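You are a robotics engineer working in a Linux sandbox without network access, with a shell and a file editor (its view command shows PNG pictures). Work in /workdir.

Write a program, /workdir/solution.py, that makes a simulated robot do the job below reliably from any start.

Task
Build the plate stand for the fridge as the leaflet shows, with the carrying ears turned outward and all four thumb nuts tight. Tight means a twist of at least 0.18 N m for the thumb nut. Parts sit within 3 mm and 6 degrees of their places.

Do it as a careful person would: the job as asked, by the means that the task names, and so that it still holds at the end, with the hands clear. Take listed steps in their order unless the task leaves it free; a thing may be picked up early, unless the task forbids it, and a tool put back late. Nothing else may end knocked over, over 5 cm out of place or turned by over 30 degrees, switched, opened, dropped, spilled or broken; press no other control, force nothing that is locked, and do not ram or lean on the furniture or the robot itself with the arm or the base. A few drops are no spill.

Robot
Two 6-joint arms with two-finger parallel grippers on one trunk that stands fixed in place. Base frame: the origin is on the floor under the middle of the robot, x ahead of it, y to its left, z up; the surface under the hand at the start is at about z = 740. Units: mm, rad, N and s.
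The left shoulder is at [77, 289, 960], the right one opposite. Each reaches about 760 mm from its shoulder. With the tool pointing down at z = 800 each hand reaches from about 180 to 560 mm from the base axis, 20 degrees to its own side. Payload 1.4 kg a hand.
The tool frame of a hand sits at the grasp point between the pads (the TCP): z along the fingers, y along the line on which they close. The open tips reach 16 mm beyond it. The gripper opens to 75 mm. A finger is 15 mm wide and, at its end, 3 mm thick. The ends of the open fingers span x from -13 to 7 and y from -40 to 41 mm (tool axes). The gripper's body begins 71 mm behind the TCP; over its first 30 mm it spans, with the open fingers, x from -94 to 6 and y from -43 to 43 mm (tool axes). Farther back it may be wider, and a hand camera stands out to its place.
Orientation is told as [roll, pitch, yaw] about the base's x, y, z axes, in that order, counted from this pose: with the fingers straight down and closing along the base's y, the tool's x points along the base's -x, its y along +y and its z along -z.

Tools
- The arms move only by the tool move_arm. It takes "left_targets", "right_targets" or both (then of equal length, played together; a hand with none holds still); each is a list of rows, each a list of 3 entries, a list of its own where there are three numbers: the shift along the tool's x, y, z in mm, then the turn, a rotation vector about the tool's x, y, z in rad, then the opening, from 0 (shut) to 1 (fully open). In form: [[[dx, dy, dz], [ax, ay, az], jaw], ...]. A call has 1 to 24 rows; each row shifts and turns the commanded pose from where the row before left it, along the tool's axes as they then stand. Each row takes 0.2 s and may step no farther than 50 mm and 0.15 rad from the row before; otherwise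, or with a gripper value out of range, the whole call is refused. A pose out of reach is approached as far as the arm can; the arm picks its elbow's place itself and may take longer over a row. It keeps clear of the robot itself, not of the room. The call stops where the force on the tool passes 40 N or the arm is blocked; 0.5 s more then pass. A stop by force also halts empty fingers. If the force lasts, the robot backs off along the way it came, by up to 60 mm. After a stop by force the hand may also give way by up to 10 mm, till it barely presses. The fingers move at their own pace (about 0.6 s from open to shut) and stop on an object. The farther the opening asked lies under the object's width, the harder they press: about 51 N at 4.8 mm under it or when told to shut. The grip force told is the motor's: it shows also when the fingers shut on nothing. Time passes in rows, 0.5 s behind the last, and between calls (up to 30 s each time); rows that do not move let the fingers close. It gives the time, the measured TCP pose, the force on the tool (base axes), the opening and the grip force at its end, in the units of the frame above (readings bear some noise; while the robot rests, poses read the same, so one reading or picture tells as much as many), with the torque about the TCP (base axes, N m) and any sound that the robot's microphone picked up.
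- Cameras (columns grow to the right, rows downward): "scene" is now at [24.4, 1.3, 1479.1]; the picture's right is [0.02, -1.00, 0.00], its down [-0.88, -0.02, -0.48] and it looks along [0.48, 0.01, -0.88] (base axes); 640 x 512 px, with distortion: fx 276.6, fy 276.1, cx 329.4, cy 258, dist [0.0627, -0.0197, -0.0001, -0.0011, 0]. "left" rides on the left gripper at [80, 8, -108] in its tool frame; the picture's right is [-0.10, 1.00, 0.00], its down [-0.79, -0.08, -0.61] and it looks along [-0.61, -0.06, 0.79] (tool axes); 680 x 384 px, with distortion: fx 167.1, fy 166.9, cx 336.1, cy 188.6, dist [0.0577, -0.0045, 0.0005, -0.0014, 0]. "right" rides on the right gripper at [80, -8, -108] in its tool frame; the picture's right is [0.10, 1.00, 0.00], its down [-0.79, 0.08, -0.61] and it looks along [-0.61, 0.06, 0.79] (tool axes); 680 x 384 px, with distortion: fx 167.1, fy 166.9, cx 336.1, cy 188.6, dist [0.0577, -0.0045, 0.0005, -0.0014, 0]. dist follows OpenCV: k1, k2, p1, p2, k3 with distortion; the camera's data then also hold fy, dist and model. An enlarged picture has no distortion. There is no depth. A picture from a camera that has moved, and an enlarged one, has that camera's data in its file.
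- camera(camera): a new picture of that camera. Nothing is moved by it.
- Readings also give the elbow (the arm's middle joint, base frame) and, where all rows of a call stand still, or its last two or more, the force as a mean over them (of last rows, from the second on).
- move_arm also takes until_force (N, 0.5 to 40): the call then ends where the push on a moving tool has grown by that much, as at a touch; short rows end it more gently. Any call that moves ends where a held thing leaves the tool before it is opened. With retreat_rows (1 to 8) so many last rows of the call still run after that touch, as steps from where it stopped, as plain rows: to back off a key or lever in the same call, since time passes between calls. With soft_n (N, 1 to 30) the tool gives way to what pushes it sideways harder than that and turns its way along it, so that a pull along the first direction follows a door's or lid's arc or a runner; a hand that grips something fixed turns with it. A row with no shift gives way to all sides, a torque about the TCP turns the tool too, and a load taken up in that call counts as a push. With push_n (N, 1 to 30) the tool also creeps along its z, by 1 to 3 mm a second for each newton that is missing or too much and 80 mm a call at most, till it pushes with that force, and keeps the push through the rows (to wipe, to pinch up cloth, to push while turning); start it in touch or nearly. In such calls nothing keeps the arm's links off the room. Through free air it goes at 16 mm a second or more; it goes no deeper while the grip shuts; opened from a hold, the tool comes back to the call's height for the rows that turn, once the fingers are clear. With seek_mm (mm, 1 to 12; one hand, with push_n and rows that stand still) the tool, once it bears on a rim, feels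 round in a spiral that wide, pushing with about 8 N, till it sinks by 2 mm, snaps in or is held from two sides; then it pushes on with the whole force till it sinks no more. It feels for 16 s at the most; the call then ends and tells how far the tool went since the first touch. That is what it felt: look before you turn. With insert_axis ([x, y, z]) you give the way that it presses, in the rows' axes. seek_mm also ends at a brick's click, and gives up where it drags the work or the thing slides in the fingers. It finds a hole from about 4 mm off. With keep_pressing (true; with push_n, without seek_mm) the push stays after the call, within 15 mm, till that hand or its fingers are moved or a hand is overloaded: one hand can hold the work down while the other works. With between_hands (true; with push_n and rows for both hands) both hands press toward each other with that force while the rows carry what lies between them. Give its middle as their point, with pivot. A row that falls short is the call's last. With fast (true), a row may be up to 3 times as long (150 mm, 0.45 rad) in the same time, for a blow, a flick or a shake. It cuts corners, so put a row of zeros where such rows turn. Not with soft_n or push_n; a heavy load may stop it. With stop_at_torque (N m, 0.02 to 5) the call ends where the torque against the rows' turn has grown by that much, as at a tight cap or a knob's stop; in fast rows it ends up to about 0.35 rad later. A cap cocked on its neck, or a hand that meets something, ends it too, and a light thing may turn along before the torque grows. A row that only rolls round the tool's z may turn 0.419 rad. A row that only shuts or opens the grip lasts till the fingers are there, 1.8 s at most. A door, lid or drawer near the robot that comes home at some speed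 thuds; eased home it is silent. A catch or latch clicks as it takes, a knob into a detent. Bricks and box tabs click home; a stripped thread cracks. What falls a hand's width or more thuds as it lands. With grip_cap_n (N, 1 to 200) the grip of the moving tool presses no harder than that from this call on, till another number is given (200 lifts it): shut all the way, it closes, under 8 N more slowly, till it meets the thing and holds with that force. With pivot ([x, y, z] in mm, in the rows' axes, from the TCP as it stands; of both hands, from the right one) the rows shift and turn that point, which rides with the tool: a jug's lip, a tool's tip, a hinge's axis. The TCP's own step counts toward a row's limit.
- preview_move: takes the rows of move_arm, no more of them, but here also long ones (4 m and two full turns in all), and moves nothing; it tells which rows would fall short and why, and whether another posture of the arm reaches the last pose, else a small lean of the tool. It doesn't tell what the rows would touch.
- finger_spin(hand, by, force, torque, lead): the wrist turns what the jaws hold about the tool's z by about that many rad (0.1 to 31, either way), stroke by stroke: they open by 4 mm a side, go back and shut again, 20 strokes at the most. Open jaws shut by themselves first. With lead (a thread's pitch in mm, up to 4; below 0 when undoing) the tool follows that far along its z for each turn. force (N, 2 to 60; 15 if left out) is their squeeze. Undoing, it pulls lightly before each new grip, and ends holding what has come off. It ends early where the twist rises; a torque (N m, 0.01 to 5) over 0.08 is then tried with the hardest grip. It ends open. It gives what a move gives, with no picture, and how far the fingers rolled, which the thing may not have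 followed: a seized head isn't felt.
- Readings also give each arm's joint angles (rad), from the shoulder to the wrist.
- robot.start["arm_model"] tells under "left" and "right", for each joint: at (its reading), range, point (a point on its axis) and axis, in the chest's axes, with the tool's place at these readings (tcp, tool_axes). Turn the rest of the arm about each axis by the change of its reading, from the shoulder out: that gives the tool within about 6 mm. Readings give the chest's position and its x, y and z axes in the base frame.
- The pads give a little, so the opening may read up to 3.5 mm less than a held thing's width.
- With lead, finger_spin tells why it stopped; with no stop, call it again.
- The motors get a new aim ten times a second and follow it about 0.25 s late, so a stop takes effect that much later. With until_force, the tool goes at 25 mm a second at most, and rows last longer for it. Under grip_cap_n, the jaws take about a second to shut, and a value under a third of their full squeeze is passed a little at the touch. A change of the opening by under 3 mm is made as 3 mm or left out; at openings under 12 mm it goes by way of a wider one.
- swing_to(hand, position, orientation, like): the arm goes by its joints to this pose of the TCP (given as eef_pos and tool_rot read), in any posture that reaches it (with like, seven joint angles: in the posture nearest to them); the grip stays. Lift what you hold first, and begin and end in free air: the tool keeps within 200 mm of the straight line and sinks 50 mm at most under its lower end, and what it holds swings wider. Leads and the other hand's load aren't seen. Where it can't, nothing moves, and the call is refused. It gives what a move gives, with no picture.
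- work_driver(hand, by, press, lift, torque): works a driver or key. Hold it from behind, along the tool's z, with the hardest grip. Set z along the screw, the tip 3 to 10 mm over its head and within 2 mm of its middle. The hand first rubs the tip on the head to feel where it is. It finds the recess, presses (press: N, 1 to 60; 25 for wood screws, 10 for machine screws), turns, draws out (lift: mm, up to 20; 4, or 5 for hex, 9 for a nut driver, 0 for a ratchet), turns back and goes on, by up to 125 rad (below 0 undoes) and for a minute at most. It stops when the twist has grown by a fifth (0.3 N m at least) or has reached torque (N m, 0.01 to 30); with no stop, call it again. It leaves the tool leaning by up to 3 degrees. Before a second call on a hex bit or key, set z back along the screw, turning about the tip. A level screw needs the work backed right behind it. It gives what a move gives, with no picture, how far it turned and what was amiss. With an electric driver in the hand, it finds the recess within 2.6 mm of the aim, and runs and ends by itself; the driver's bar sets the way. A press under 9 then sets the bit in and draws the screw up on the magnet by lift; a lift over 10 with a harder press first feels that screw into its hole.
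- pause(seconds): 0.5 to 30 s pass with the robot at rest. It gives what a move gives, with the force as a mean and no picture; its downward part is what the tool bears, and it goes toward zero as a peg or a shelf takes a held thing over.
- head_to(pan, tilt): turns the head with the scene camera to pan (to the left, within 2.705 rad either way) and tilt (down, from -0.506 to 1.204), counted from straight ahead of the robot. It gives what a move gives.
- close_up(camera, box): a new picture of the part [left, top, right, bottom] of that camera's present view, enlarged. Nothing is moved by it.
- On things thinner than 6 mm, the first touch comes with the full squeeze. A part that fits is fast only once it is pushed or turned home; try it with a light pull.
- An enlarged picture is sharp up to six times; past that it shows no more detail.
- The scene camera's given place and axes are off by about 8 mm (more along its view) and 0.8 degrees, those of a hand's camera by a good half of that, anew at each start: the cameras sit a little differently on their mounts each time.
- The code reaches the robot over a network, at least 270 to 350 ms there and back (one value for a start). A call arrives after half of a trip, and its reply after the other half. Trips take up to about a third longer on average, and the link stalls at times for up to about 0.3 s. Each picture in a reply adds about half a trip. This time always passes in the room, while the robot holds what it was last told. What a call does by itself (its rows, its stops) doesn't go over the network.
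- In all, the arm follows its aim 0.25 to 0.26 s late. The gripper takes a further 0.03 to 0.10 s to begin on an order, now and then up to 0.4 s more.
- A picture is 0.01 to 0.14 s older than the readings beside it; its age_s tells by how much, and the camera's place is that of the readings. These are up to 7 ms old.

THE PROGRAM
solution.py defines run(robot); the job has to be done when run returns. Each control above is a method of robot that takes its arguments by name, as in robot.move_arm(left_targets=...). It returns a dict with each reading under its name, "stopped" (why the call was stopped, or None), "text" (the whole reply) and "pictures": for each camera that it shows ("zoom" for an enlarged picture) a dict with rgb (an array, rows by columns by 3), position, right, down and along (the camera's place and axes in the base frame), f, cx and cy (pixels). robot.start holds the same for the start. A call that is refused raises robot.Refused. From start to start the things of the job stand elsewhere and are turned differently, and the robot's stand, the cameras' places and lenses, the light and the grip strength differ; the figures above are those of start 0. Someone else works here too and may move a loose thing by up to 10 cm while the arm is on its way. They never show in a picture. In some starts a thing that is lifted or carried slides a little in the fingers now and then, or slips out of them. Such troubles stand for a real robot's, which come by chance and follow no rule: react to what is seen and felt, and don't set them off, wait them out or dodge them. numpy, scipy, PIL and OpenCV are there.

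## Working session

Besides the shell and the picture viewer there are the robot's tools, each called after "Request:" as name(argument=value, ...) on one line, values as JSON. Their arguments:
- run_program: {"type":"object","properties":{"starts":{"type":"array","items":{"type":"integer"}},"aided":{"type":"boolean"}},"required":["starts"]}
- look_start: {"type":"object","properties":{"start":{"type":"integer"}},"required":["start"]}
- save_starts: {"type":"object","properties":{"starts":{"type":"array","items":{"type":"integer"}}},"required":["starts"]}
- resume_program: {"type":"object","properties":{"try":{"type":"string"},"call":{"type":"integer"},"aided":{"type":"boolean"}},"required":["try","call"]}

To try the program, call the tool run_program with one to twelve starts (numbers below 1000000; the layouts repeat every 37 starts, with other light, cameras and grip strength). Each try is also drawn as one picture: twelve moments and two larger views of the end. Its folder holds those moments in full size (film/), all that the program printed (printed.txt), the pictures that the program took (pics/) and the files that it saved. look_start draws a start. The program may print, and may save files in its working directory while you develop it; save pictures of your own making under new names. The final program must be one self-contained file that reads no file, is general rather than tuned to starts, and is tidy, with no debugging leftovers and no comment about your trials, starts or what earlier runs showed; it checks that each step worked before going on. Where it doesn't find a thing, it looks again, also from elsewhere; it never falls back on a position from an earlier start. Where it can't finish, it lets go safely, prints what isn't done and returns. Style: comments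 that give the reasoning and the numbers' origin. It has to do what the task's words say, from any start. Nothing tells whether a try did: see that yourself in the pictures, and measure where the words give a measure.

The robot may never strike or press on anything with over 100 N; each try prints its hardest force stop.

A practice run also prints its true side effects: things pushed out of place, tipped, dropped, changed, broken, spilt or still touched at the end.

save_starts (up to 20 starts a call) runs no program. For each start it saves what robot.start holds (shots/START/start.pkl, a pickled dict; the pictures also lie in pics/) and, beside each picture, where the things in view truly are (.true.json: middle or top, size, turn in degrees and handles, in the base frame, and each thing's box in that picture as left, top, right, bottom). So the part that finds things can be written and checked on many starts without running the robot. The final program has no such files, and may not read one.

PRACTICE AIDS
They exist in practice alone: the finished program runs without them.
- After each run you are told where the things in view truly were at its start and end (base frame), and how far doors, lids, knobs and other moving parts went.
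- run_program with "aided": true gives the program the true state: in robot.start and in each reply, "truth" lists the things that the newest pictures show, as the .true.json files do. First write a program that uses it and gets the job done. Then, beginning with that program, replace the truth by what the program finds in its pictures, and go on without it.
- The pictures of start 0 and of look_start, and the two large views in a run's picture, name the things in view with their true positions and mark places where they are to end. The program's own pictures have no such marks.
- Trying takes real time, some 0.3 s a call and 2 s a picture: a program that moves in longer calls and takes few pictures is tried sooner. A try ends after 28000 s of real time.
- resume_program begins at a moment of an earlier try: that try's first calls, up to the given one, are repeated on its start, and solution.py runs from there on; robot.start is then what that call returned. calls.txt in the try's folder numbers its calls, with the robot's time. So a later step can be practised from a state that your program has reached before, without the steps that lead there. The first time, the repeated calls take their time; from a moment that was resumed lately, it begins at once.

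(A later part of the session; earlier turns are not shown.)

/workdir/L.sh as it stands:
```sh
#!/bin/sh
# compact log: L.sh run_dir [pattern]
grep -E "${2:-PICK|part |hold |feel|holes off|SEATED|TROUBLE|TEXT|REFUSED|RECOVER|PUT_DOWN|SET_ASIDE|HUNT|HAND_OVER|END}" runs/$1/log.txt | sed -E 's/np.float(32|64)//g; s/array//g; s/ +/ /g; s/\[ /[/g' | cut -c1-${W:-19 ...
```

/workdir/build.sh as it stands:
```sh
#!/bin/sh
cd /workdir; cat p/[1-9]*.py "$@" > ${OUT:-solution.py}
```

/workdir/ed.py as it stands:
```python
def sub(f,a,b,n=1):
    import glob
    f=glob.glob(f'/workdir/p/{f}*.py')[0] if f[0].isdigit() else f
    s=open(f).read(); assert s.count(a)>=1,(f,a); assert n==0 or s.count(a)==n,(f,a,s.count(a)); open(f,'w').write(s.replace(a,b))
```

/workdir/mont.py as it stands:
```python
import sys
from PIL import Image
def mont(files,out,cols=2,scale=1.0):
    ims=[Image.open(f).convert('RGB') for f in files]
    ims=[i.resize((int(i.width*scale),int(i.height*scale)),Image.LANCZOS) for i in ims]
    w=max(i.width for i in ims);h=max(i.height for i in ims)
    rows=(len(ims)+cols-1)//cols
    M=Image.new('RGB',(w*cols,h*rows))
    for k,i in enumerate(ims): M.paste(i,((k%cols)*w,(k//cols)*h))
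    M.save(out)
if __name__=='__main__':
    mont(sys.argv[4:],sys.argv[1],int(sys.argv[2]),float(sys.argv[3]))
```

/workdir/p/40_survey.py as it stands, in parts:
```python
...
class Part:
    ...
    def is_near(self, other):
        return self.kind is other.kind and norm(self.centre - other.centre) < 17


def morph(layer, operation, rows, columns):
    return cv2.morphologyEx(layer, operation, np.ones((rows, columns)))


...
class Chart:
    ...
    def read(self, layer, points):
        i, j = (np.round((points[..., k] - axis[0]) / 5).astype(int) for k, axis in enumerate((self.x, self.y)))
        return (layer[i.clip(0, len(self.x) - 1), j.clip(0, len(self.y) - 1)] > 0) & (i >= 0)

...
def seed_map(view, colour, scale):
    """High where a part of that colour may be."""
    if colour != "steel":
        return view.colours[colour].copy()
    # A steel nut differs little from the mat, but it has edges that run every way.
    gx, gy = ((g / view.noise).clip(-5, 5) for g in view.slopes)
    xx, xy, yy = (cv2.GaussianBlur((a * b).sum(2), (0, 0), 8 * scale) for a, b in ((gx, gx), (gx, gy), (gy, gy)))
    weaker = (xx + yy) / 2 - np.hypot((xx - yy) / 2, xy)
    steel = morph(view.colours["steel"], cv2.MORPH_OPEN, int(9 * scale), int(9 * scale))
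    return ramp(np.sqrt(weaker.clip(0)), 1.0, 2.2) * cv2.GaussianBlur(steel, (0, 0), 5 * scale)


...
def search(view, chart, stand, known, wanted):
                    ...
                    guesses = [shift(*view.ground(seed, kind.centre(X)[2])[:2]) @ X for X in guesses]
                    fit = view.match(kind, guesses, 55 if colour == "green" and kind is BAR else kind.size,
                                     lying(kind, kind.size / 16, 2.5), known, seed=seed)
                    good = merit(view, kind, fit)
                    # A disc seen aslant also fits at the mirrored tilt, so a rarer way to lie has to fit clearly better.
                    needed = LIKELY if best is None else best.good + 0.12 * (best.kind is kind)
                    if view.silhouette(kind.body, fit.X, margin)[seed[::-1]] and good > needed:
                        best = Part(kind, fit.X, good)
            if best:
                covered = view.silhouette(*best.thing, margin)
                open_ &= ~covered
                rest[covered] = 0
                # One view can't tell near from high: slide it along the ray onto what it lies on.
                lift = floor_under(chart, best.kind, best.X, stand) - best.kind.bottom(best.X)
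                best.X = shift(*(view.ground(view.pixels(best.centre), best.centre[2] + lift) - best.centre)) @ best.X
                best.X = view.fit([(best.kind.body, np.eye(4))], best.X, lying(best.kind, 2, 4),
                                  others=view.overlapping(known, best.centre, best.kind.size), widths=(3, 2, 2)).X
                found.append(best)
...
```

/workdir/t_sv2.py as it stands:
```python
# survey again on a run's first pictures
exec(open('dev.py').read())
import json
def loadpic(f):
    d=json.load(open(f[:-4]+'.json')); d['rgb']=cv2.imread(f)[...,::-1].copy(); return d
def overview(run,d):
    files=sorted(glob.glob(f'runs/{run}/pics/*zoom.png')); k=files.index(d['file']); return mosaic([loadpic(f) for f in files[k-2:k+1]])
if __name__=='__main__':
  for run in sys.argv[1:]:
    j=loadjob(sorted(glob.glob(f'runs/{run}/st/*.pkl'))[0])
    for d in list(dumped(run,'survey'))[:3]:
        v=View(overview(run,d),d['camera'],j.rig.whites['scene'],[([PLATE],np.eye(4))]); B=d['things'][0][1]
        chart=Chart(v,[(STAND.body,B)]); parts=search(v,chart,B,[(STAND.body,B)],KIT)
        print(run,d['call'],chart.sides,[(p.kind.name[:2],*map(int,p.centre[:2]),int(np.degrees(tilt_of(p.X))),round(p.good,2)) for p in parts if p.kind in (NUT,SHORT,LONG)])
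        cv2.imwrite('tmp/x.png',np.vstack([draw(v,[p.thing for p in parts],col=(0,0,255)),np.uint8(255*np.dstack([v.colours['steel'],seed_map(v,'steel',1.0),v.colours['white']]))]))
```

View /workdir/tmp/x.png

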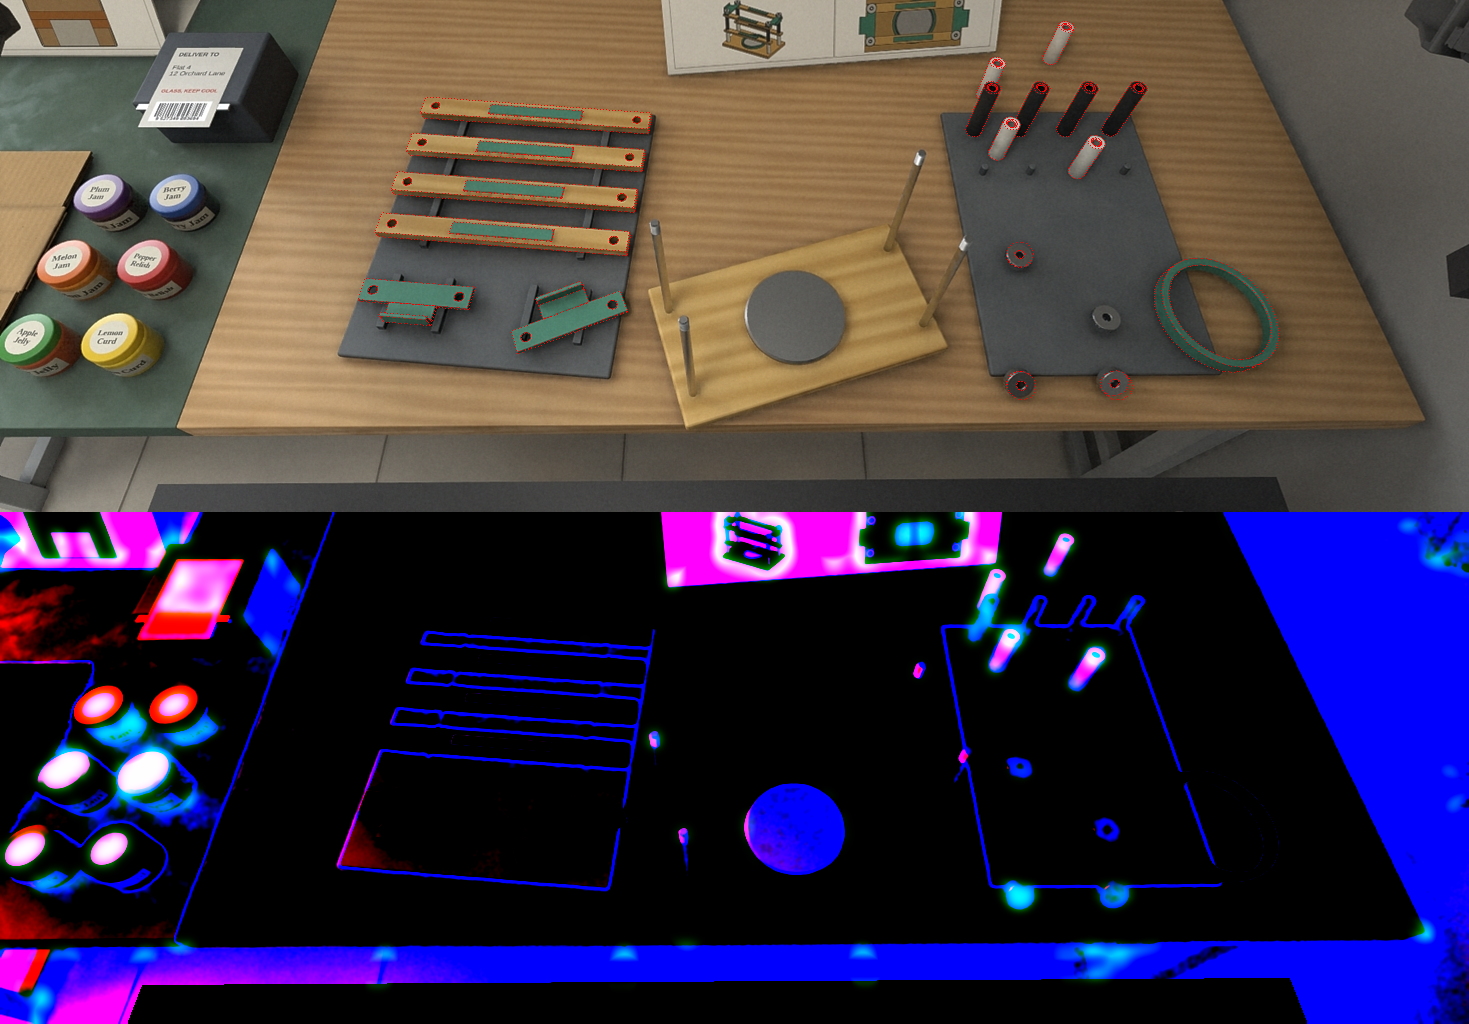

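```bash
cd /workdir; python3 - <<'E'
exec(open('ed.py').read())
sub('40','''    steel = morph(view.colours["steel"], cv2.MORPH_OPEN, int(9 * scale), int(9 * scale))
''','''    # Its dark bore is filled in first, and then the thin seams along other things' edges are taken out.
    steel = morph(view.colours["steel"], cv2.MORPH_CLOSE, int(8 * scale), int(8 * scale))
    steel = morph(steel, cv2.MORPH_OPEN, int(10 * scale), int(10 * scale))
''')
E
export OMP_NUM_THREADS=1; cat nuts.sh; (python3 t_sv2.py 014_start7 | sed "s/('[sl][ho][^)]*), //g"; ./nuts.sh) 2>&1 | tail -32 | cut -c1-200; ./build.sh devrun.py exp1.py
```

```text
export OMP_NUM_THREADS=1; (python3 t_nuts.py tmp/a.pkl $(seq 0 9) > tmp/a.txt 2>&1 & python3 t_nuts.py tmp/b.pkl $(seq 10 19) > tmp/b.txt 2>&1; wait); cat tmp/a.txt tmp/b.txt
python3 -c "
exec(open('dev.py').read()); grid(pickle.load(open('tmp/a.pkl','rb'))+pickle.load(open('tmp/b.pkl','rb')),13,'tmp/m.jpg')"
014_start7 8 [-670.  530.] [('th', 277, -280, 56, 1.0), ('th', 341, -382, 31, 0.8), ('th', 272, -284, 30, 0.79), ('th', 271, -377, 44, 0.73)]
014_start7 47 [-680.  515.] [('th', 337, -390, 31, 0.82), ('th', 269, -291, 29, 0.8), ('th', 267, -385, 44, 0.76), ('th', 408, -316, 31, 0.67)]
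014_start7 50 [-680.  515.] [('th', 269, -291, 27, 0.82), ('th', 337, -390, 31, 0.8), ('th', 267, -385, 44, 0.76), ('th', 408, -316, 31, 0.67)]
bash: line 162: ./nuts.sh: Permission denied
```

```bash
cd /workdir; python3 - <<'E'
exec(open('ed.py').read())
sub('40','''            if best:
                covered''','''            if best and not any(best.is_near(part) for part in found):
                covered''')
E
export OMP_NUM_THREADS=1; ./build.sh devrun.py exp1.py
```

```text
(no output)
```

Request:
run_program(starts=[17,11,7,3], aided=true)

```text
start 17: the program ran to its end; ended at 60 s after 19 calls; force stops 0; side effects: none; picture: runs/015_start17/film.png
truly, at the start (base frame, mm): plate stand base middle [414.0, 71.0, 836.0], turned -10.0 degrees; plate ring middle [335.0, -235.0, 755.0], turned 1.0 degrees; plate bar middle [384.0, 414.0, 762.0], turned -78.0 degrees; plate bar middle [437.0, 426.0, 762.0], turned -78.0 degrees; plate bar middle [490.0, 437.0, 762.0], turned -78.0 degrees; plate bar middle [543.0, 449.0, 762.0], turned -78.0 degrees; carrying ear middle [285.0, 467.0, 764.0], turned -78.0 degrees; carrying ear middle [305.0, 305.0, 763.0], turned 131.0 degrees; short sleeve middle [586.0, -175.0, 769.0], turned -103.0 degrees; long sleeve middle [535.0, -149.0, 787.0], turned -90.0 degrees; short sleeve middle [475.0, -203.0, 777.0], turned -90.0 degrees; long sleeve middle [535.0, -203.0, 787.0], turned -90.0 degrees; short sleeve middle [593.0, -220.0, 769.0], turned -46.0 degrees; long sleeve middle [535.0, -257.0, 787.0], turned -90.0 degrees; short sleeve middle [501.0, -240.0, 777.0], turned -55.0 degrees; long sleeve middle [535.0, -311.0, 787.0], turned -90.0 degrees
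truly, at the end (base frame, mm): plate stand base middle [414.0, 71.0, 836.0], turned -10.0 degrees; plate ring middle [335.0, -235.0, 755.0], turned 1.0 degrees; plate bar middle [384.0, 414.0, 762.0], turned -78.0 degrees; plate bar middle [437.0, 426.0, 762.0], turned -78.0 degrees; plate bar middle [490.0, 437.0, 762.0], turned -78.0 degrees; plate bar middle [543.0, 449.0, 762.0], turned -78.0 degrees; carrying ear middle [285.0, 467.0, 764.0], turned -78.0 degrees; carrying ear middle [305.0, 305.0, 763.0], turned 131.0 degrees; short sleeve middle [586.0, -175.0, 769.0], turned -103.0 degrees; long sleeve middle [535.0, -149.0, 787.0], turned -90.0 degrees; short sleeve middle [475.0, -203.0, 777.0], turned -90.0 degrees; long sleeve middle [535.0, -203.0, 787.0], turned -90.0 degrees; short sleeve middle [593.0, -220.0, 769.0], turned -46.0 degrees; long sleeve middle [535.0, -257.0, 787.0], turned -90.0 degrees; short sleeve middle [501.0, -240.0, 777.0], turned -55.0 degrees; long sleeve middle [535.0, -311.0, 787.0], turned -90.0 degrees
~~~~~~~~^^
  File "solution.py", line 2216, in build
    self.calibrate(arm)
    ~~~~~~~~~~~~~~^^^^^
  File "solution.py", line 2322, in g
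    try: r = f(s, *a, **k)
             ~^^^^^^^^^^^^
  File "solution.py", line 1907, in calibrate
    self.see_stand(arm, self.rig.hand_view(arm, pictures[-1]))
    ~~~~~~~~~~~~~~^^^^^^^^^^^^^^^^^^^^^^^^^^^^^^^^^^^^^^^^^^^^
  File "solution.py", line 2322, in g
    try: r = f(s, *a, **k)
             ~^^^^^^^^^^^^
  File "solution.py", line 1809, in see_stand
    raise Trouble("the base isn't where it was")
<run_path>.Trouble: the base isn't where it was

start 11: the program ran to its end; ended at 425 s after 190 calls; force stops 0; side effects: none; picture: runs/015_start11/film.png
truly, at the start (base frame, mm): plate stand base middle [346.0, 106.0, 836.0], turned -166.0 degrees; plate ring middle [237.0, -199.0, 755.0], turned 93.0 degrees; plate bar middle [338.0, 472.0, 762.0], turned -89.0 degrees; plate bar middle [400.0, 437.0, 762.0], turned -88.0 degrees; plate bar middle [454.0, 440.0, 762.0], turned -88.0 degrees; plate bar middle [508.0, 442.0, 762.0], turned -88.0 degrees; carrying ear middle [241.0, 498.0, 764.0], turned 110.0 degrees; carrying ear middle [256.0, 336.0, 764.0], turned 46.0 degrees; short sleeve middle [609.0, -163.0, 769.0], turned 43.0 degrees; long sleeve middle [486.0, -104.0, 787.0], turned -92.0 degrees; short sleeve middle [457.0, -35.0, 748.0], turned -2.0 degrees; long sleeve middle [484.0, -158.0, 787.0], turned -92.0 degrees; short sleeve middle [422.0, -210.0, 777.0], turned -92.0 degrees; long sleeve middle [482.0, -212.0, 787.0], turned -92.0 degrees; short sleeve middle [550.0, -203.0, 769.0], turned 148.0 degrees; long sleeve middle [480.0, -266.0, 787.0], turned -92.0 degrees
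truly, at the end (base frame, mm): plate stand base middle [300.0, 79.0, 836.0], turned -98.0 degrees; plate ring middle [237.0, -199.0, 755.0], turned 93.0 degrees; plate bar middle [338.0, 472.0, 762.0], turned -89.0 degrees; plate bar middle [400.0, 437.0, 762.0], turned -88.0 degrees; plate bar middle [454.0, 440.0, 762.0], turned -88.0 degrees; plate bar middle [508.0, 442.0, 762.0], turned -88.0 degrees; carrying ear middle [241.0, 498.0, 764.0], turned 110.0 degrees; carrying ear middle [256.0, 336.0, 764.0], turned 46.0 degrees; short sleeve middle [609.0, -163.0, 769.0], turned 43.0 degrees; long sleeve middle [486.0, -104.0, 787.0], turned -92.0 degrees; short sleeve middle [457.0, -35.0, 748.0], turned -2.0 degrees; long sleeve middle [484.0, -158.0, 787.0], turned -92.0 degrees; short sleeve middle [422.0, -210.0, 777.0], turned -92.0 degrees; long sleeve middle [482.0, -212.0, 787.0], turned -92.0 degrees; short sleeve middle [550.0, -203.0, 769.0], turned 148.0 degrees; long sleeve middle [480.0, -266.0, 787.0], turned -92.0 degrees
, in set_jaws
    self.send({arm: np.array([arm.aim] * 2) for arm in openings}, **options)
    ~~~~~~~~~^^^^^^^^^^^^^^^^^^^^^^^^^^^^^^^^^^^^^^^^^^^^^^^^^^^^^^^^^^^^^^^
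  File "solution.py", line 1179, in send
    stopped = self.call("move_arm", **options)["stopped"]
              ~~~~~~~~~^^^^^^^^^^^^^^^^^^^^^^^
  File "solution.py", line 1147, in call
    reply = getattr(self.robot, tool)(**arguments)
  File "solution.py", line 2280, in f
    if DEV["calls"] > DEV.get("cap", 1e9): raise RuntimeError("cap")
                                           ^^^^^^^^^^^^^^^^^^^^^^^^^
RuntimeError: cap

start 7: the program ran to its end; ended at 311 s after 90 calls; force stops 0; side effects: none; picture: runs/015_start7/film.png
truly, at the start (base frame, mm): plate stand base middle [490.0, -63.0, 836.0], turned 167.0 degrees; plate ring middle [347.0, -505.0, 754.0], turned -31.0 degrees; plate bar middle [439.0, 233.0, 762.0], turned -95.0 degrees; plate bar middle [493.0, 228.0, 762.0], turned -95.0 degrees; plate bar middle [547.0, 223.0, 762.0], turned -95.0 degrees; plate bar middle [600.0, 218.0, 762.0], turned -95.0 degrees; carrying ear middle [360.0, 313.0, 764.0], turned -95.0 degrees; carrying ear middle [348.0, 156.0, 764.0], turned 113.0 degrees; short sleeve middle [647.0, -325.0, 769.0], turned -124.0 degrees; long sleeve middle [585.0, -299.0, 787.0], turned -90.0 degrees; short sleeve middle [551.0, -320.0, 777.0], turned 166.0 degrees; long sleeve middle [585.0, -353.0, 787.0], turned -90.0 degrees; short sleeve middle [525.0, -407.0, 777.0], turned -90.0 degrees; long sleeve middle [585.0, -407.0, 787.0], turned -90.0 degrees; short sleeve middle [705.0, -420.0, 769.0], turned -72.0 degrees; long sleeve middle [585.0, -461.0, 787.0], turned -90.0 degrees
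truly, at the end (base frame, mm): plate stand base middle [348.0, -76.0, 836.0], turned 106.0 degrees; plate ring middle [347.0, -505.0, 754.0], turned -31.0 degrees; plate bar middle [439.0, 233.0, 762.0], turned -95.0 degrees; plate bar middle [493.0, 228.0, 762.0], turned -95.0 degrees; plate bar middle [547.0, 223.0, 762.0], turned -95.0 degrees; plate bar middle [600.0, 218.0, 762.0], turned -95.0 degrees; carrying ear middle [360.0, 313.0, 764.0], turned -95.0 degrees; carrying ear middle [348.0, 156.0, 764.0], turned 113.0 degrees; short sleeve middle [647.0, -325.0, 769.0], turned -124.0 degrees; long sleeve middle [585.0, -299.0, 787.0], turned -90.0 degrees; short sleeve middle [551.0, -320.0, 777.0], turned 166.0 degrees; long sleeve middle [585.0, -353.0, 787.0], turned -90.0 degrees; short sleeve middle [525.0, -407.0, 777.0], turned -90.0 degrees; long sleeve middle [585.0, -407.0, 787.0], turned -90.0 degrees; short sleeve middle [705.0, -420.0, 769.0], turned -72.0 degrees; long sleeve middle [585.0, -461.0, 787.0], turned -90.0 degrees
e 2252, in persist
    raise last
  File "solution.py", line 2249, in persist
    return step(*arguments)
  File "solution.py", line 2322, in g
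    try: r = f(s, *a, **k)
             ~^^^^^^^^^^^^
  File "solution.py", line 2093, in advance
    self.pick(arm, part, onward.cost[arm])
    ~~~~~~~~~^^^^^^^^^^^^^^^^^^^^^^^^^^^^^
  File "solution.py", line 2322, in g
    try: r = f(s, *a, **k)
             ~^^^^^^^^^^^^
  File "solution.py", line 2006, in pick
    raise Trouble(f"the {part.kind.name} looks different from each side")
<run_path>.Trouble: the thumb nut looks different from each side

start 3: the program ran to its end; ended at 472 s after 190 calls; force stops 0; side effects: stand nut1 is still touched; picture: runs/015_start3/film.png
truly, at the start (base frame, mm): plate stand base middle [437.0, -23.0, 836.0], turned 155.0 degrees; plate ring middle [305.0, -350.0, 755.0], turned -90.0 degrees; plate bar middle [353.0, 266.0, 762.0], turned -90.0 degrees; plate bar middle [407.0, 266.0, 762.0], turned -90.0 degrees; plate bar middle [611.0, 343.0, 746.0], turned 78.0 degrees; plate bar middle [515.0, 266.0, 762.0], turned -90.0 degrees; carrying ear middle [265.0, 348.0, 761.0], turned 3.0 degrees; carrying ear middle [256.0, 248.0, 762.0], turned 107.0 degrees; short sleeve middle [561.0, -185.0, 769.0], turned 65.0 degrees; long sleeve middle [535.0, -249.0, 787.0], turned -90.0 degrees; short sleeve middle [609.0, -294.0, 769.0], turned 133.0 degrees; long sleeve middle [535.0, -303.0, 787.0], turned -90.0 degrees; short sleeve middle [495.0, -396.0, 777.0], turned 121.0 degrees; long sleeve middle [535.0, -357.0, 787.0], turned -90.0 degrees; short sleeve middle [618.0, -386.0, 769.0], turned -101.0 degrees; long sleeve middle [535.0, -411.0, 787.0], turned -90.0 degrees
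truly, at the end (base frame, mm): plate stand base middle [304.0, -61.0, 836.0], turned 94.0 degrees; plate ring middle [305.0, -350.0, 755.0], turned -90.0 degrees; plate bar middle [353.0, 266.0, 762.0], turned -90.0 degrees; plate bar middle [407.0, 266.0, 762.0], turned -90.0 degrees; plate bar middle [611.0, 343.0, 746.0], turned 78.0 degrees; plate bar middle [515.0, 266.0, 762.0], turned -90.0 degrees; carrying ear middle [265.0, 348.0, 761.0], turned 3.0 degrees; carrying ear middle [256.0, 248.0, 762.0], turned 107.0 degrees; short sleeve middle [561.0, -185.0, 769.0], turned 65.0 degrees; long sleeve middle [535.0, -249.0, 787.0], turned -90.0 degrees; short sleeve middle [609.0, -294.0, 769.0], turned 133.0 degrees; long sleeve middle [535.0, -303.0, 787.0], turned -90.0 degrees; short sleeve middle [495.0, -396.0, 777.0], turned 121.0 degrees; long sleeve middle [535.0, -357.0, 787.0], turned -90.0 degrees; short sleeve middle [618.0, -386.0, 769.0], turned -101.0 degrees; long sleeve middle [535.0, -411.0, 787.0], turned -90.0 degrees
~^^^^^^^^^^^^^^^^^^^^^^^^^^^^^^^^^^^^^^^^^^^^^^^
  File "solution.py", line 1217, in snap
    return self.call("close_up", camera=camera, box=np.r_[corner, corner + extent].round(2).tolist())["pictures"]["zoom"]
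           ~~~~~~~~~^^^^^^^^^^^^^^^^^^^^^^^^^^^^^^^^^^^^^^^^^^^^^^^^^^^^^^^^^^^^^^^^^^^^^^^^^^^^^^^^^
  File "solution.py", line 1147, in call
    reply = getattr(self.robot, tool)(**arguments)
  File "solution.py", line 2280, in f
    if DEV["calls"] > DEV.get("cap", 1e9): raise RuntimeError("cap")
                                           ^^^^^^^^^^^^^^^^^^^^^^^^^
RuntimeError: cap
```

```bash
cd /workdir; for s in 17 11 7 3; do echo == $s; ./L.sh 015_start$s "PICK|part |TROUBLE|STROKE|TIGHT|REFUSED|PUT_DOWN|HUNT|END|SCREW|Error" | cut -c1-150; done
```

```text
== 17
[19 t60] TROUBLE in see_stand the base isn't where it was [0.34 0.36 0.33 0.25 0.36 0.36]
[19 t60] END cpu 19 8 pics
== 11
[54 t134] PICK left thumb nut [388.78 -162.19 758.99]
[57 t158] TROUBLE in see_part the thumb nut isn't where it was [0.43 0.5 0.17 0.37 0.32 0.29]
[63 t170] PICK right thumb nut [273.15 -301.29 748.19]
[66 t187] part thumb nut [270.33 -304.55 751.88] moved [-2.82 -3.26 3.68] tilt 8 0.92 
[110 t258] TROUBLE in seat the thumb nut doesn't go on [0.97 0.97 0.97 0.97 0.26 0.97]
[118 t273] PUT_DOWN
[125 t296] PICK left thumb nut [340. -120. 755.5]
[129 t309] part thumb nut [345.1 -119.8 763.2] moved [5.1 0.2 7.7] tilt 1 0.89 
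[173 t385] TROUBLE in seat the thumb nut doesn't go on [0.97 0.97 0.97 0.97 0.97 0.97]
[178 t391] PUT_DOWN
[184 t415] PICK left thumb nut [460. 80. 747.5]
[186 t417] part thumb nut [459.16 88.09 752.9 ] moved [-0.84 8.09 5.4 ] tilt 1 0.91 
[190 t424] TROUBLE in straight a move was stopped: stopped in row 3 (left hand): the held thing left the tool; the commanded pose is now the measured 
 if DEV["calls"] > DEV.get("cap", 1e9): raise RuntimeError("cap")
RuntimeError: cap
[191 t424] END cpu 90 80 pics
== 7
[50 t128] PICK right thumb nut [267.26 -385.93 750.54]
[52 t168] part thumb nut [269.8 -380.59 756.68] moved [2.54 5.35 6.14] tilt 48 0.92 
[54 t173] part thumb nut [268.45 -380.5 755.76] moved [-1.35 0.09 -0.92] tilt 47 0.95 
[54 t173] TROUBLE in pick the thumb nut can't be taken as it lies [0. 0.95]
[58 t177] PICK right thumb nut [335.15 -388.78 758.36]
[60 t196] part thumb nut [331.38 -387.36 761.28] moved [-3.78 1.43 2.92] tilt 92 0.46 
[60 t196] TROUBLE in pick the thumb nut can't be taken as it lies [0.96 0.26 0.45 0.46 0.38 0.38]
[64 t201] PICK right thumb nut [268.24 -290.94 747.92]
[66 t220] part thumb nut [269.69 -287.42 753.39] moved [1.45 3.52 5.48] tilt 44 0.89 
[66 t220] TROUBLE in pick the thumb nut can't be taken as it lies [0.39 0.89 0.59 0.5 0.5 ]
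[70 t226] PICK right thumb nut [408.56 -316.84 758.29]
[72 t244] part thumb nut [411.42 -317.81 756.05] moved [2.86 -0.97 -2.24] tilt 44 0.45 
[72 t244] TROUBLE in pick the thumb nut can't be taken as it lies [0.34 0.45 0.4 0.36 0.34]
[76 t249] PICK right thumb nut [267.22 -385.92 750.65]
[78 t270] part thumb nut [270.7 -378.01 755.1 ] moved [3.48 7.91 4.45] tilt 47 0.85 
[80 t276] part thumb nut [268.26 -380.74 755.51] moved [-2.44 -2.73 0.41] tilt 48 0.97 
[80 t276] TROUBLE in pick the thumb nut can't be taken as it lies [0. 0.97]
[84 t280] PICK right thumb nut [411.42 -317.81 756.05]
[86 t302] part thumb nut [402.5 -313.97 758.07] moved [-8.92 3.83 2.01] tilt 10 0.97 
[88 t307] part thumb nut [401.78 -312.7 759.7 ] moved [-0.72 1.27 1.64] tilt 1 0.98 
[90 t310] part thumb nut [400.48 -314.31 759.77] moved [-1.3 -1.61 0.06] tilt 1 0.87 
[90 t310] TROUBLE in pick the thumb nut looks different from each side [0.87]
[90 t310] END cpu 133 44 pics
== 3
[49 t115] PICK right thumb nut [318.11 -255.12 756.33]
[51 t138] part thumb nut [316.29 -253.73 757.43] moved [-1.82 1.38 1.09] tilt 1 0.91 
[53 t141] part thumb nut [316.37 -254.95 757.11] moved [0.08 -1.22 -0.31] tilt 0 0.84 
[67 t168] SCREW
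[69 t172] TEXT STROKE 0 nut [-119.44 47.35 189.63] tq 0.03 F [0.4 0.8 1.8] lag6 0.009 q6 1.28 grip 12.4 26.3
[72 t182] TEXT STROKE 1 nut [-119.31 47.37 189.03] tq 0.07 F [0.9 -0.2 2.9] lag6 0.012 q6 1.28 grip 10.5 25.7
[75 t192] TEXT STROKE 2 nut [-118.56 48.22 187.74] tq 0.06 F [0. -1.1 0.8] lag6 0.007 q6 1.29 grip 11.2 26.0
[78 t201] TEXT STROKE 3 nut [-118.65 48.24 187.65] tq 0.04 F [1.2 -0.2 1.7] lag6 0.017 q6 1.28 grip 12.9 26.3
[81 t212] TEXT STROKE 4 nut [-119.1 47.69 187. ] tq 0.04 F [2.9 -0.4 1.4] lag6 0.015 q6 1.28 grip 10.3 25.7
[84 t221] TEXT STROKE 5 nut [-119.51 47.73 185.89] tq 0.01 F [1.1 -0.8 0.7] lag6 0.008 q6 1.29 grip 11.3 26.0
[87 t231] TEXT STROKE 6 nut [-119.03 47.9 185.62] tq 0.01 F [2.7 -0.5 1.5] lag6 0.009 q6 1.28 grip 11.1 26.3
[90 t241] TEXT STROKE 7 nut [-119.69 48.08 184.95] tq 0.07 F [1.6 0.2 1.1] lag6 0.013 q6 1.28 grip 10.0 25.5
[93 t250] TEXT STROKE 8 nut [-119.84 47.23 183.4 ] tq 0.00 F [1.4 0.6 1.5] lag6 0.014 q6 1.28 grip 12.6 26.0
[96 t260] TEXT STROKE 9 nut [-119.37 48.15 184.07] tq 0.06 F [3.1 0.3 2.3] lag6 0.014 q6 1.28 grip 11.4 26.3
[99 t270] TEXT STROKE 10 nut [-118.93 48.34 183.72] tq 0.06 F [2.6 -1.3 3.7] lag6 0.010 q6 1.28 grip 10.5 25.7
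[102 t280] TEXT STROKE 11 nut [-119.33 47.65 181.7 ] tq 0.05 F [3.1 0.2 2. ] lag6 0.016 q6 1.28 grip 11.4 26.0
[105 t290] TEXT STROKE 12 nut [-119. 48.18 182.43] tq 0.04 F [2.6 -0.3 2.1] lag6 0.007 q6 1.29 grip 12.8 26.3
[108 t300] TEXT STROKE 13 nut [-120.24 47.58 181.71] tq 0.05 F [1.2 1.9 0.4] lag6 0.015 q6 1.28 grip 8.0 26.3
[111 t310] TEXT STROKE 14 nut [-119.73 48.48 182.24] tq 0.10 F [2.8 2.7 0.9] lag6 0.015 q6 1.28 grip 9.1 26.3
[113 t319] TROUBLE in screw a move was stopped: stopped in row 11 (right hand): the held thing left the tool; the commanded pose is now the measured o
[120 t327] PICK right thumb nut [400.82 -268.26 756.21]
[122 t344] part thumb nut [397.35 -268.23 758.84] moved [-3.47 0.03 2.64] tilt 1 0.88 
[166 t415] TROUBLE in seat the thumb nut doesn't go on [0.87 0.87 0.87 0.87 0.31 0.39]
[171 t423] PUT_DOWN
[177 t447] PICK right thumb nut [420. -260. 755.5]
[179 t449] part thumb nut [419.47 -260.51 759.98] moved [-0.53 -0.51 4.48] tilt 1 0.93 
 if DEV["calls"] > DEV.get("cap", 1e9): raise RuntimeError("cap")
RuntimeError: cap
[191 t472] END cpu 82 78 pics
```

```bash
cd /workdir; W=170 ./L.sh 015_start11 "." | sed -n '/^\[66 /,/^\[88 /p' | grep -v "stand \|travel"; W=330 ./L.sh 015_start11 "." | sed -n '/^\[184 /,/^\[190 /p'| grep -v "stand \|travel"; W=400 ./L.sh 015_start3 "." | sed -n '/^\[105 /,/^\[116 /p'| grep -v "stand \|travel\|survey"; ls runs/015_start11/ov | tr '\n' ' '
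```

```text
[66 t187] part thumb nut [270.33 -304.55 751.88] moved [-2.82 -3.26 3.68] tilt 8 0.92 
[67 t190] straight [271.15 -306.29 790.57] off [-2.42 -0.64 -0.49] 0.3 deg F [-0.1 -0.1 0.7]
[68 t192] straight [270.69 -306.19 763.76] off [-0.36 0.8 0.24] 0.2 deg F [-0.4 0. 1.1]
[70 t195] straight [270.69 -306.19 788.76] off [1.65 -0.33 0.62] 0.2 deg F [0.2 -0.5 -1. ]
[71 t195] hold right 25.8 good 0.94 n 151 vs grip [-1.74 -0.11 0.56 -0.56 -0.28 0. ] 
[71 t195] picked pitch 1
[71 t195] SEAT
[74 t202] hold right 25.8 good 0.93 n 150 vs grip [-1.52 0.15 0.16 0.19 -0.33 -0. ] 
[75 t202] holes off [2.15 1.62] z [214.97] tilt 0.4 
[76 t206] straight [239.61 -33.16 956.08] off [0.21 0.18 0.21] 0.3 deg F [0.4 0.9 0.2]
[77 t206] holes off [0.24 -0.23] z [197.1] tilt 0.2 
[78 t211] feel 1.2 off [-0.9 1.09 10.44] F [0.5 0.2 5.3]
[79 t211] hold right 25.8 good 0.98 n 151 vs grip [-1.31 0.03 -0.02 -0.24 -0.43 -0. ] 
[80 t211] holes off [0.27 -0.92] z [196.7] tilt 1.8 
[81 t214] straight [238.1 -32.1 964.06] off [0.83 -0.59 0.51] 0.1 deg F [-0.5 -1.1 -0.8]
[82 t214] hold right 25.8 good 0.97 n 150 vs grip [-1.19 0.19 -0.27 0.32 -0.32 -0. ] 
[83 t217] straight [238.13 -32.3 956.31] off [-1.29 0.47 0.05] 0.4 deg F [1.6 2. 2.1]
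[84 t217] holes off [0.2 1.37] z [196.61] tilt 0.4 
[85 t222] feel 2.0 off [-0.23 -0.31 10.21] F [0.1 0.9 6.1]
[86 t222] hold right 25.8 good 0.98 n 150 vs grip [-1.23 0.24 -0.21 0.72 -0.31 -0. ] 
[87 t222] holes off [0.1 0.74] z [196.58] tilt 0.9 
[88 t225] straight [238.56 -32.83 964.43] off [-0.54 0.03 -1.17] 0.1 deg F [-0.6 -0.8 -1.2]
[184 t415] straight [450.96 79.29 829.67] off [6.54 0.22 10.68] 1.6 deg F [0.1 0. -0.2]
[184 t415] STATE saved; cpu 89
[184 t415] PICK left thumb nut [460. 80. 747.5]
[186 t417] part thumb nut [459.16 88.09 752.9 ] moved [-0.84 8.09 5.4 ] tilt 1 0.91 
[187 t420] straight [463.4 88.53 792.7 ] off [0.31 2.93 1.26] 0.7 deg F [0.5 -0.3 0.8]
[188 t422] straight [459.19 88.28 764.9 ] off [-0.29 1.74 6.44] 0.2 deg F [-0.5 0.4 0.4]
[190 t424] TEXT move_arm time: 424.5 | left_eef_pos: [463.2, 83.2, 798.6] | left_contact_force: [-2.4, 0.7, -1.9] | left_wrist_torque: [-0.06, -0.03, 0.01] | left_opening: 0.0 | left_gripper_force: 37.7 | right_eef_pos: [330.9, -399.8, 1166.6] | right_contact_force: [-0.5, 0.0, -0.2] | right_wrist_torque: [0.02, 0.01, -0.03] | r
[105 t290] hold right 26.3 good 0.97 n 183 vs grip [-4.73 -0.35 1.47 0. -4.82 -0.05] 
[105 t290] TEXT STROKE 12 nut [-119. 48.18 182.43] tq 0.04 F [2.6 -0.3 2.1] lag6 0.007 q6 1.29 grip 12.8 26.3
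[108 t300] hold right 26.3 good 0.98 n 159 vs grip [-0.63 -0.51 1.08 -0.49 -1.23 0. ] 
[108 t300] TEXT STROKE 13 nut [-120.24 47.58 181.71] tq 0.05 F [1.2 1.9 0.4] lag6 0.015 q6 1.28 grip 8.0 26.3
[111 t310] hold right 26.3 good 0.97 n 161 vs grip [-0.63 -0.32 2.16 0.31 -3.59 -0.03] 
[111 t310] TEXT STROKE 14 nut [-119.73 48.48 182.24] tq 0.10 F [2.8 2.7 0.9] lag6 0.015 q6 1.28 grip 9.1 26.3
[113 t319] TEXT move_arm time: 318.8 | left_eef_pos: [329.3, 399.2, 1164.6] | left_contact_force: [-0.3, 0.4, 0.3] | left_wrist_torque: [0.02, -0.01, 0.01] | left_opening: 21.6 | left_gripper_force: 0.1 | right_eef_pos: [293.8, -170.8, 945.1] | right_contact_force: [0.1, 0.2, -0.2] | right_wrist_torque: [0.01, -0.02, 0.03] | right_opening: 0.0 | right_gripper_force: 18.0 | right joints allow a tur
[113 t319] TROUBLE in screw a move was stopped: stopped in row 11 (right hand): the held thing left the tool; the commanded pose is now the measured one [0.97 0.97 0.97 0.97 0.97 0.97]
[113 t319] RECOVER
[115 t323] straight [269.32 -181.39 972.49] off [-5.42 -1.11 1.37] 1.1 deg F [0. 0.1 -0.2]
[120 t327] STATE saved; cpu 59
[120 t327] PICK right thumb nut [400.82 -268.26 756.21]
[122 t344] part thumb nut [397.35 -268.23 758.84] moved [-3.47 0.03 2.64] tilt 1 0.88 
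[123 t346] straight [397.43 -263.95 799.61] off [1.1 -0.32 -0.43] 0.4 deg F [-2.2 1.3 0.4]
[124 t348] straight [397.43 -268.04 770.84] off [-1.47 -1.74 -0.18] 0.2 deg F [0.4 0.3 1.5]
[126 t352] straight [397.43 -268.04 795.84] off [-2.66 0.6 -3.12] 0.8 deg F [-0.6 0.2 -1.9]
[127 t352] hold right 26.0 good 0.91 n 154 vs grip [2.8 -0.44 0.89 0.71 0.64 0.01] 
[127 t352] picked pitch 1
[127 t352] SEAT
[130 t360] hold right 26.0 good 0.96 n 156 vs grip [2.75 -0.6 1.66 0.3 -1.76 0.01] 
[131 t360] holes off [-0.39 -1.17] z [212.72] tilt 2.4 
[132 t364] straight [266.7 -183.98 954.29] off [-1.2 -1.13 0.3 ] 0.2 deg F [0.4 1.4 1.1]
[133 t364] holes off [-0.62 1.85] z [197.43] tilt 0.3 
[134 t369] feel 1.2 off [-1.76 0.65 7.49] F [0.1 1.4 6.6]
[135 t369] hold right 25.7 good 0.79 n 153 vs grip [3.1 -0.31 4.56 1.08 -1.28 0.01] 
[136 t369] holes off [-0.01 1.8 ] z [196.58] tilt 1.0 
[137 t372] straight [267.3 -183.49 959.32] off [-0.3 -0.79 -0.13] 0.3 deg F [0. -0.7 -0.3]
[138 t372] hold right 25.7 good 0.94 n 155 vs grip [2.85 -0.2 5.52 1.74 -4.19 -0.05] 
[139 t375] straight [267.1 -183.27 950.36] off [0.29 -0.31 0.79] 0.1 deg F [1.4 1.7 1.5]
[140 t375] holes off [0.46 0.01] z [197.53] tilt 0.1 
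[141 t380] feel 2.0 off [-0.23 0.42 8.8 ] F [1. 0.6 7.8]
[142 t380] hold right 25.7 good 0.93 n 154 vs grip [3.02 -0.25 8.04 1.7 -6.38 -0.08] 
[143 t380] holes off [0.12 -0.18] z [197.57] tilt 2.2 
[144 t383] straight [267.24 -184. 955.94] off [-0.79 -0.84 -2.3 ] 0.4 deg F [-1.6 0. -1. ]
[145 t383] hold right 25.7 good 0.95 n 156 vs grip [3.24 -0.3 7.82 1.52 -6.24 -0.07] 
[146 t386] straight [267.36 -184.2 948.16] off [0.3 -0.65 0.47] 0.2 deg F [0.3 0.4 3.6]
[147 t386] holes off [-0.58 -0.07] z [197.22] tilt 0.2 
[148 t391] feel 3.0 off [-0.69 0.49 10.59] F [0.4 -0.5 9.8]
[149 t391] hold right 25.7 good 0.94 n 156 vs grip [3.18 -0.3 8.35 1.49 -7.84 -0.08] 
[150 t391] holes off [-1.15 0.22] z [197.12] tilt 1.5 
[151 t394] straight [267.28 -182.97 955.89] off [-0.21 -1.55 -1.1 ] 0.6 deg F [-1.4 -0.4 -1.4]
[152 t394] hold right 25.7 good 0.95 n 156 vs grip [3.25 -0.28 8.31 1.51 -7.78 -0.08] 
[153 t396] straight [267.27 -183.03 947.94] off [-0.87 0.34 0.73] 0.2 deg F [1.3 1.1 1.7]
[154 t396] holes off [0.6 0.72] z [197.12] tilt 0.1 
[155 t402] feel 2.0 off [-0.66 0.22 10.14] F [0.7 0.2 9.1]
[156 t402] hold right 26.0 good 0.91 n 158 vs grip [3.42 -0.37 8.25 0.82 -7.6 -0.03] 
[157 t402] holes off [0.84 0.97] z [196.72] tilt 1.7 
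[158 t405] straight [267.72 -183.76 955.99] off [-0.27 -0.28 -2.52] 0.4 deg F [-2. -0.8 -1.6]
[159 t405] hold right 25.7 good 0.87 n 156 vs grip [3.6 -0.38 8.06 0.71 -7.53 -0.03] 
[160 t407] straight [267.78 -183.93 948.18] off [0.9 0.24 1.1 ] 0.2 deg F [1. -0.3 3. ]
[161 t407] holes off [0.88 -0.85] z [197.61] tilt 0.1 
[162 t412] feel 3.0 off [1.04 0.51 11.19] F [-0.6 1.1 11.2]
[163 t412] hold right 25.7 good 0.90 n 155 vs grip [3.38 -0.36 8.28 0.61 -7.64 -0.02] 
[164 t412] holes off [0.41 -1.03] z [197.74] tilt 1.7 
[165 t415] straight [267.92 -184.48 956.11] off [-1.43 -1.15 -2.53] 0.4 deg F [-0.1 -0.3 -0.6]
[166 t415] hold right 25.7 good 0.87 n 156 vs grip [3.65 -0.4 8.01 0.63 -7.48 -0.02] 
[166 t415] TROUBLE in seat the thumb nut doesn't go on [0.87 0.87 0.87 0.87 0.31 0.39]
[166 t415] RECOVER
[167 t418] straight [267.9 -184.51 965.64] off [-1.1 -0.92 -1.21] 0.5 deg F [0.1 -0.6 -0.5]
[171 t423] PUT_DOWN
[173 t439] hold right 25.7 good 0.90 n 156 vs grip [3.46 -0.39 8.2 0.65 -7.5 -0.02] 
[174 t441] straight [417.2 -262.07 765.3 ] off [-0.17 -0.26 0.04] 0.2 deg F [-0.5 0. 1. ]
[175 t443] straight [417.2 -262.07 758.3 ] off [-1.27 -0.06 4.78] 0.1 deg F [-1. -0.1 6.3]
[175 t443] LET_GO
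[177 t447] straight [409.52 -265.68 823.75] off [-0.79 0.76 -3.35] 0.6 deg F [0.3 -0.1 -0.9]
[177 t447] STATE saved; cpu 79
[177 t447] PICK right thumb nut [420. -260. 755.5]
[179 t449] part thumb nut [419.47 -260.51 759.98] moved [-0.53 -0.51 4.48] tilt 1 0.93 
[180 t452] straight [419.71 -259.71 798.84] off [-0.91 0.48 -0.27] 0.3 deg F [-1. -0.7 -0.8]
[181 t454] straight [419.62 -260.4 771.98] off [-0.95 -1.41 -0.14] 0.4 deg F [-0.1 0.8 1.1]
[183 t458] straight [419.62 -260.4 796.98] off [-1.3 0.68 -3.95] 0.7 deg F [-0.7 0.8 -1.8]
[184 t458] hold right 26.3 good 0.91 n 157 vs grip [0.7 -0.5 -0.17 -0.58 0.58 -0.01] 
[184 t458] picked pitch 1
[184 t458] SEAT
[186 t463] hold right 26.3 good 0.96 n 157 vs grip [0.68 -0.52 -0.11 -0.46 0.68 -0.01] 
[187 t463] holes off [-1.16 1.03] z [213.22] tilt 0.3 
[188 t467] straight [265.69 -181.67 956.79] off [0.3 -0.49 0.5 ] 0.2 deg F [-0.2 -0.3 0.6]
[189 t467] holes off [-0.52 0.37] z [197.71] tilt 0.3 
[190 t472] feel 1.2 off [0.07 -0.35 7.12] F [1.1 0. 5.8]
[191 t472] Traceback (most recent call last):
 File "solution.py", line 2387, in run
 Job(spy).build()
 ~~~~~~~~~~~~~~^^
 File "solution.py", line 2217, in build
 self.assemble()
 ~~~~~~~~~~~~~^^
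 File "solution.py", line 2418, in exp_assemble
 s.persist(s.advance, NUT, STEPS[-1][1]); Job.choose = keep
 ~~~~~~~~~^^^^^^^^^^^^^^^^^^^^^^^^^^^^^^
 File "solution.py", line 2249, in persist
 return step(*arguments)
 File "solution.py", line 2322, in g
 try: r = f(s, *a, **k)
 ~^^^^^^^^^^^^
 File "solution.py", line 2098, in advance
 self.seat(arm, ways[k][0])
 ~~~~~~~~~^^^^^^^^^^^^^^^^^
 File "solution.py", line 2322, in g
 try: r = f(s, *a, **k)
 ~^^^^^^^^^^^^
 File "solution.py", line 2139, in seat
 self.see_hold(arm)
 ~~~~~~~~~~~~~^^^^^
 File "solution.py", line 2322, in g
 try: r = f(s, *a, **k)
 ~^^^^^^^^^^^^
 File "solution.py", line 1838, in see_hold
 view = self.rig.look(arm, put(tool @ inv(arm.hold), kind.corners), 130)
 File "solution.py", line 1231, in look
 return self.hand_view(arm, self.snap(arm.side, np.r_[middle - half, middle + half]))
 ~~~~~~~~~^^^^^^^^^^^^^^^^^^^^^^^^^^^^^^^^^^^^^^^^^^^^^^^
 File "solution.py", line 1217, in snap
 return self.call("close_up", camera=camera, box=np.r_[corner, corner + extent].round(2).tolist())["pictures"]["zoom"]
 ~~~~~~~~~^^^^^^^^^^^^^^^^^^^^^^^^^^^^^^^^^^^^^^^^^^^^^^^^^^^^^^^^^^^^^^^^^^^^^^^^^^^^^^^^^
 File "solution.py", line 1147, in call
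 reply = getattr(self.robot, tool)(**arguments)
 File "solution.py", line 2280, in f
 if DEV["calls"] > DEV.get("cap", 1e9): raise RuntimeError("cap")
 ^^^^^^^^^^^^^^^^^^^^^^^^^
RuntimeError: cap
[191 t472] END cpu 82 78 pics
0008_survey.jpg 0010_stand.jpg 0012_stand.jpg 0014_stand.jpg 0016_stand.jpg 0019_stand.jpg 0022_stand.jpg 0025_stand.jpg 0028_stand.jpg 0031_stand.jpg 0036_stand.jpg 0050_survey.jpg 0054_survey.jpg 0057_bad_see_part.jpg 0063_survey.jpg 0066_part.jpg 0071_hold.jpg 0074_hold.jpg 0075_stand.jpg 0077_stand.jpg 0079_hold.jpg 0080_stand.jpg 0082_hold.jpg 0084_stand.jpg 0086_hold.jpg 0087_stand.jpg 0089_hold.jpg 0091_stand.jpg 0093_hold.jpg 0094_stand.jpg 0096_hold.jpg 0098_stand.jpg 0100_hold.jpg 0101_stand.jpg 0103_hold.jpg 0105_stand.jpg 0107_hold.jpg 0108_stand.jpg 0110_hold.jpg 0118_survey.jpg 0121_hold.jpg 0129_part.jpg 0134_hold.jpg 0137_hold.jpg 0138_stand.jpg 0140_stand.jpg 0142_hold.jpg 0143_stand.jpg 0145_hold.jpg 0147_stand.jpg 0149_hold.jpg 0150_stand.jpg 0152_hold.jpg 0154_stand.jpg 0156_hold.jpg 0157_stand.jpg 0159_hold.jpg 0161_stand.jpg 0163_hold.jpg 0164_stand.jpg 0166_hold.jpg 0168_stand.jpg 0170_hold.jpg 0171_stand.jpg 0173_hold.jpg 0178_survey.jpg 0180_hold.jpg 0186_part.jpg 
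```

```bash
cd /workdir; python3 mont.py tmp/m.jpg 3 0.75 runs/015_start17/ov/0019* runs/015_start17/ov/0016* runs/015_start11/ov/0057* runs/015_start7/ov/0060_part* runs/015_start7/ov/0072_part* runs/015_start7/ov/0054_part* runs/015_start11/ov/0186* runs/015_start3/ov/0111* runs/015_start3/ov/0069*
```

```text
(no output)
```

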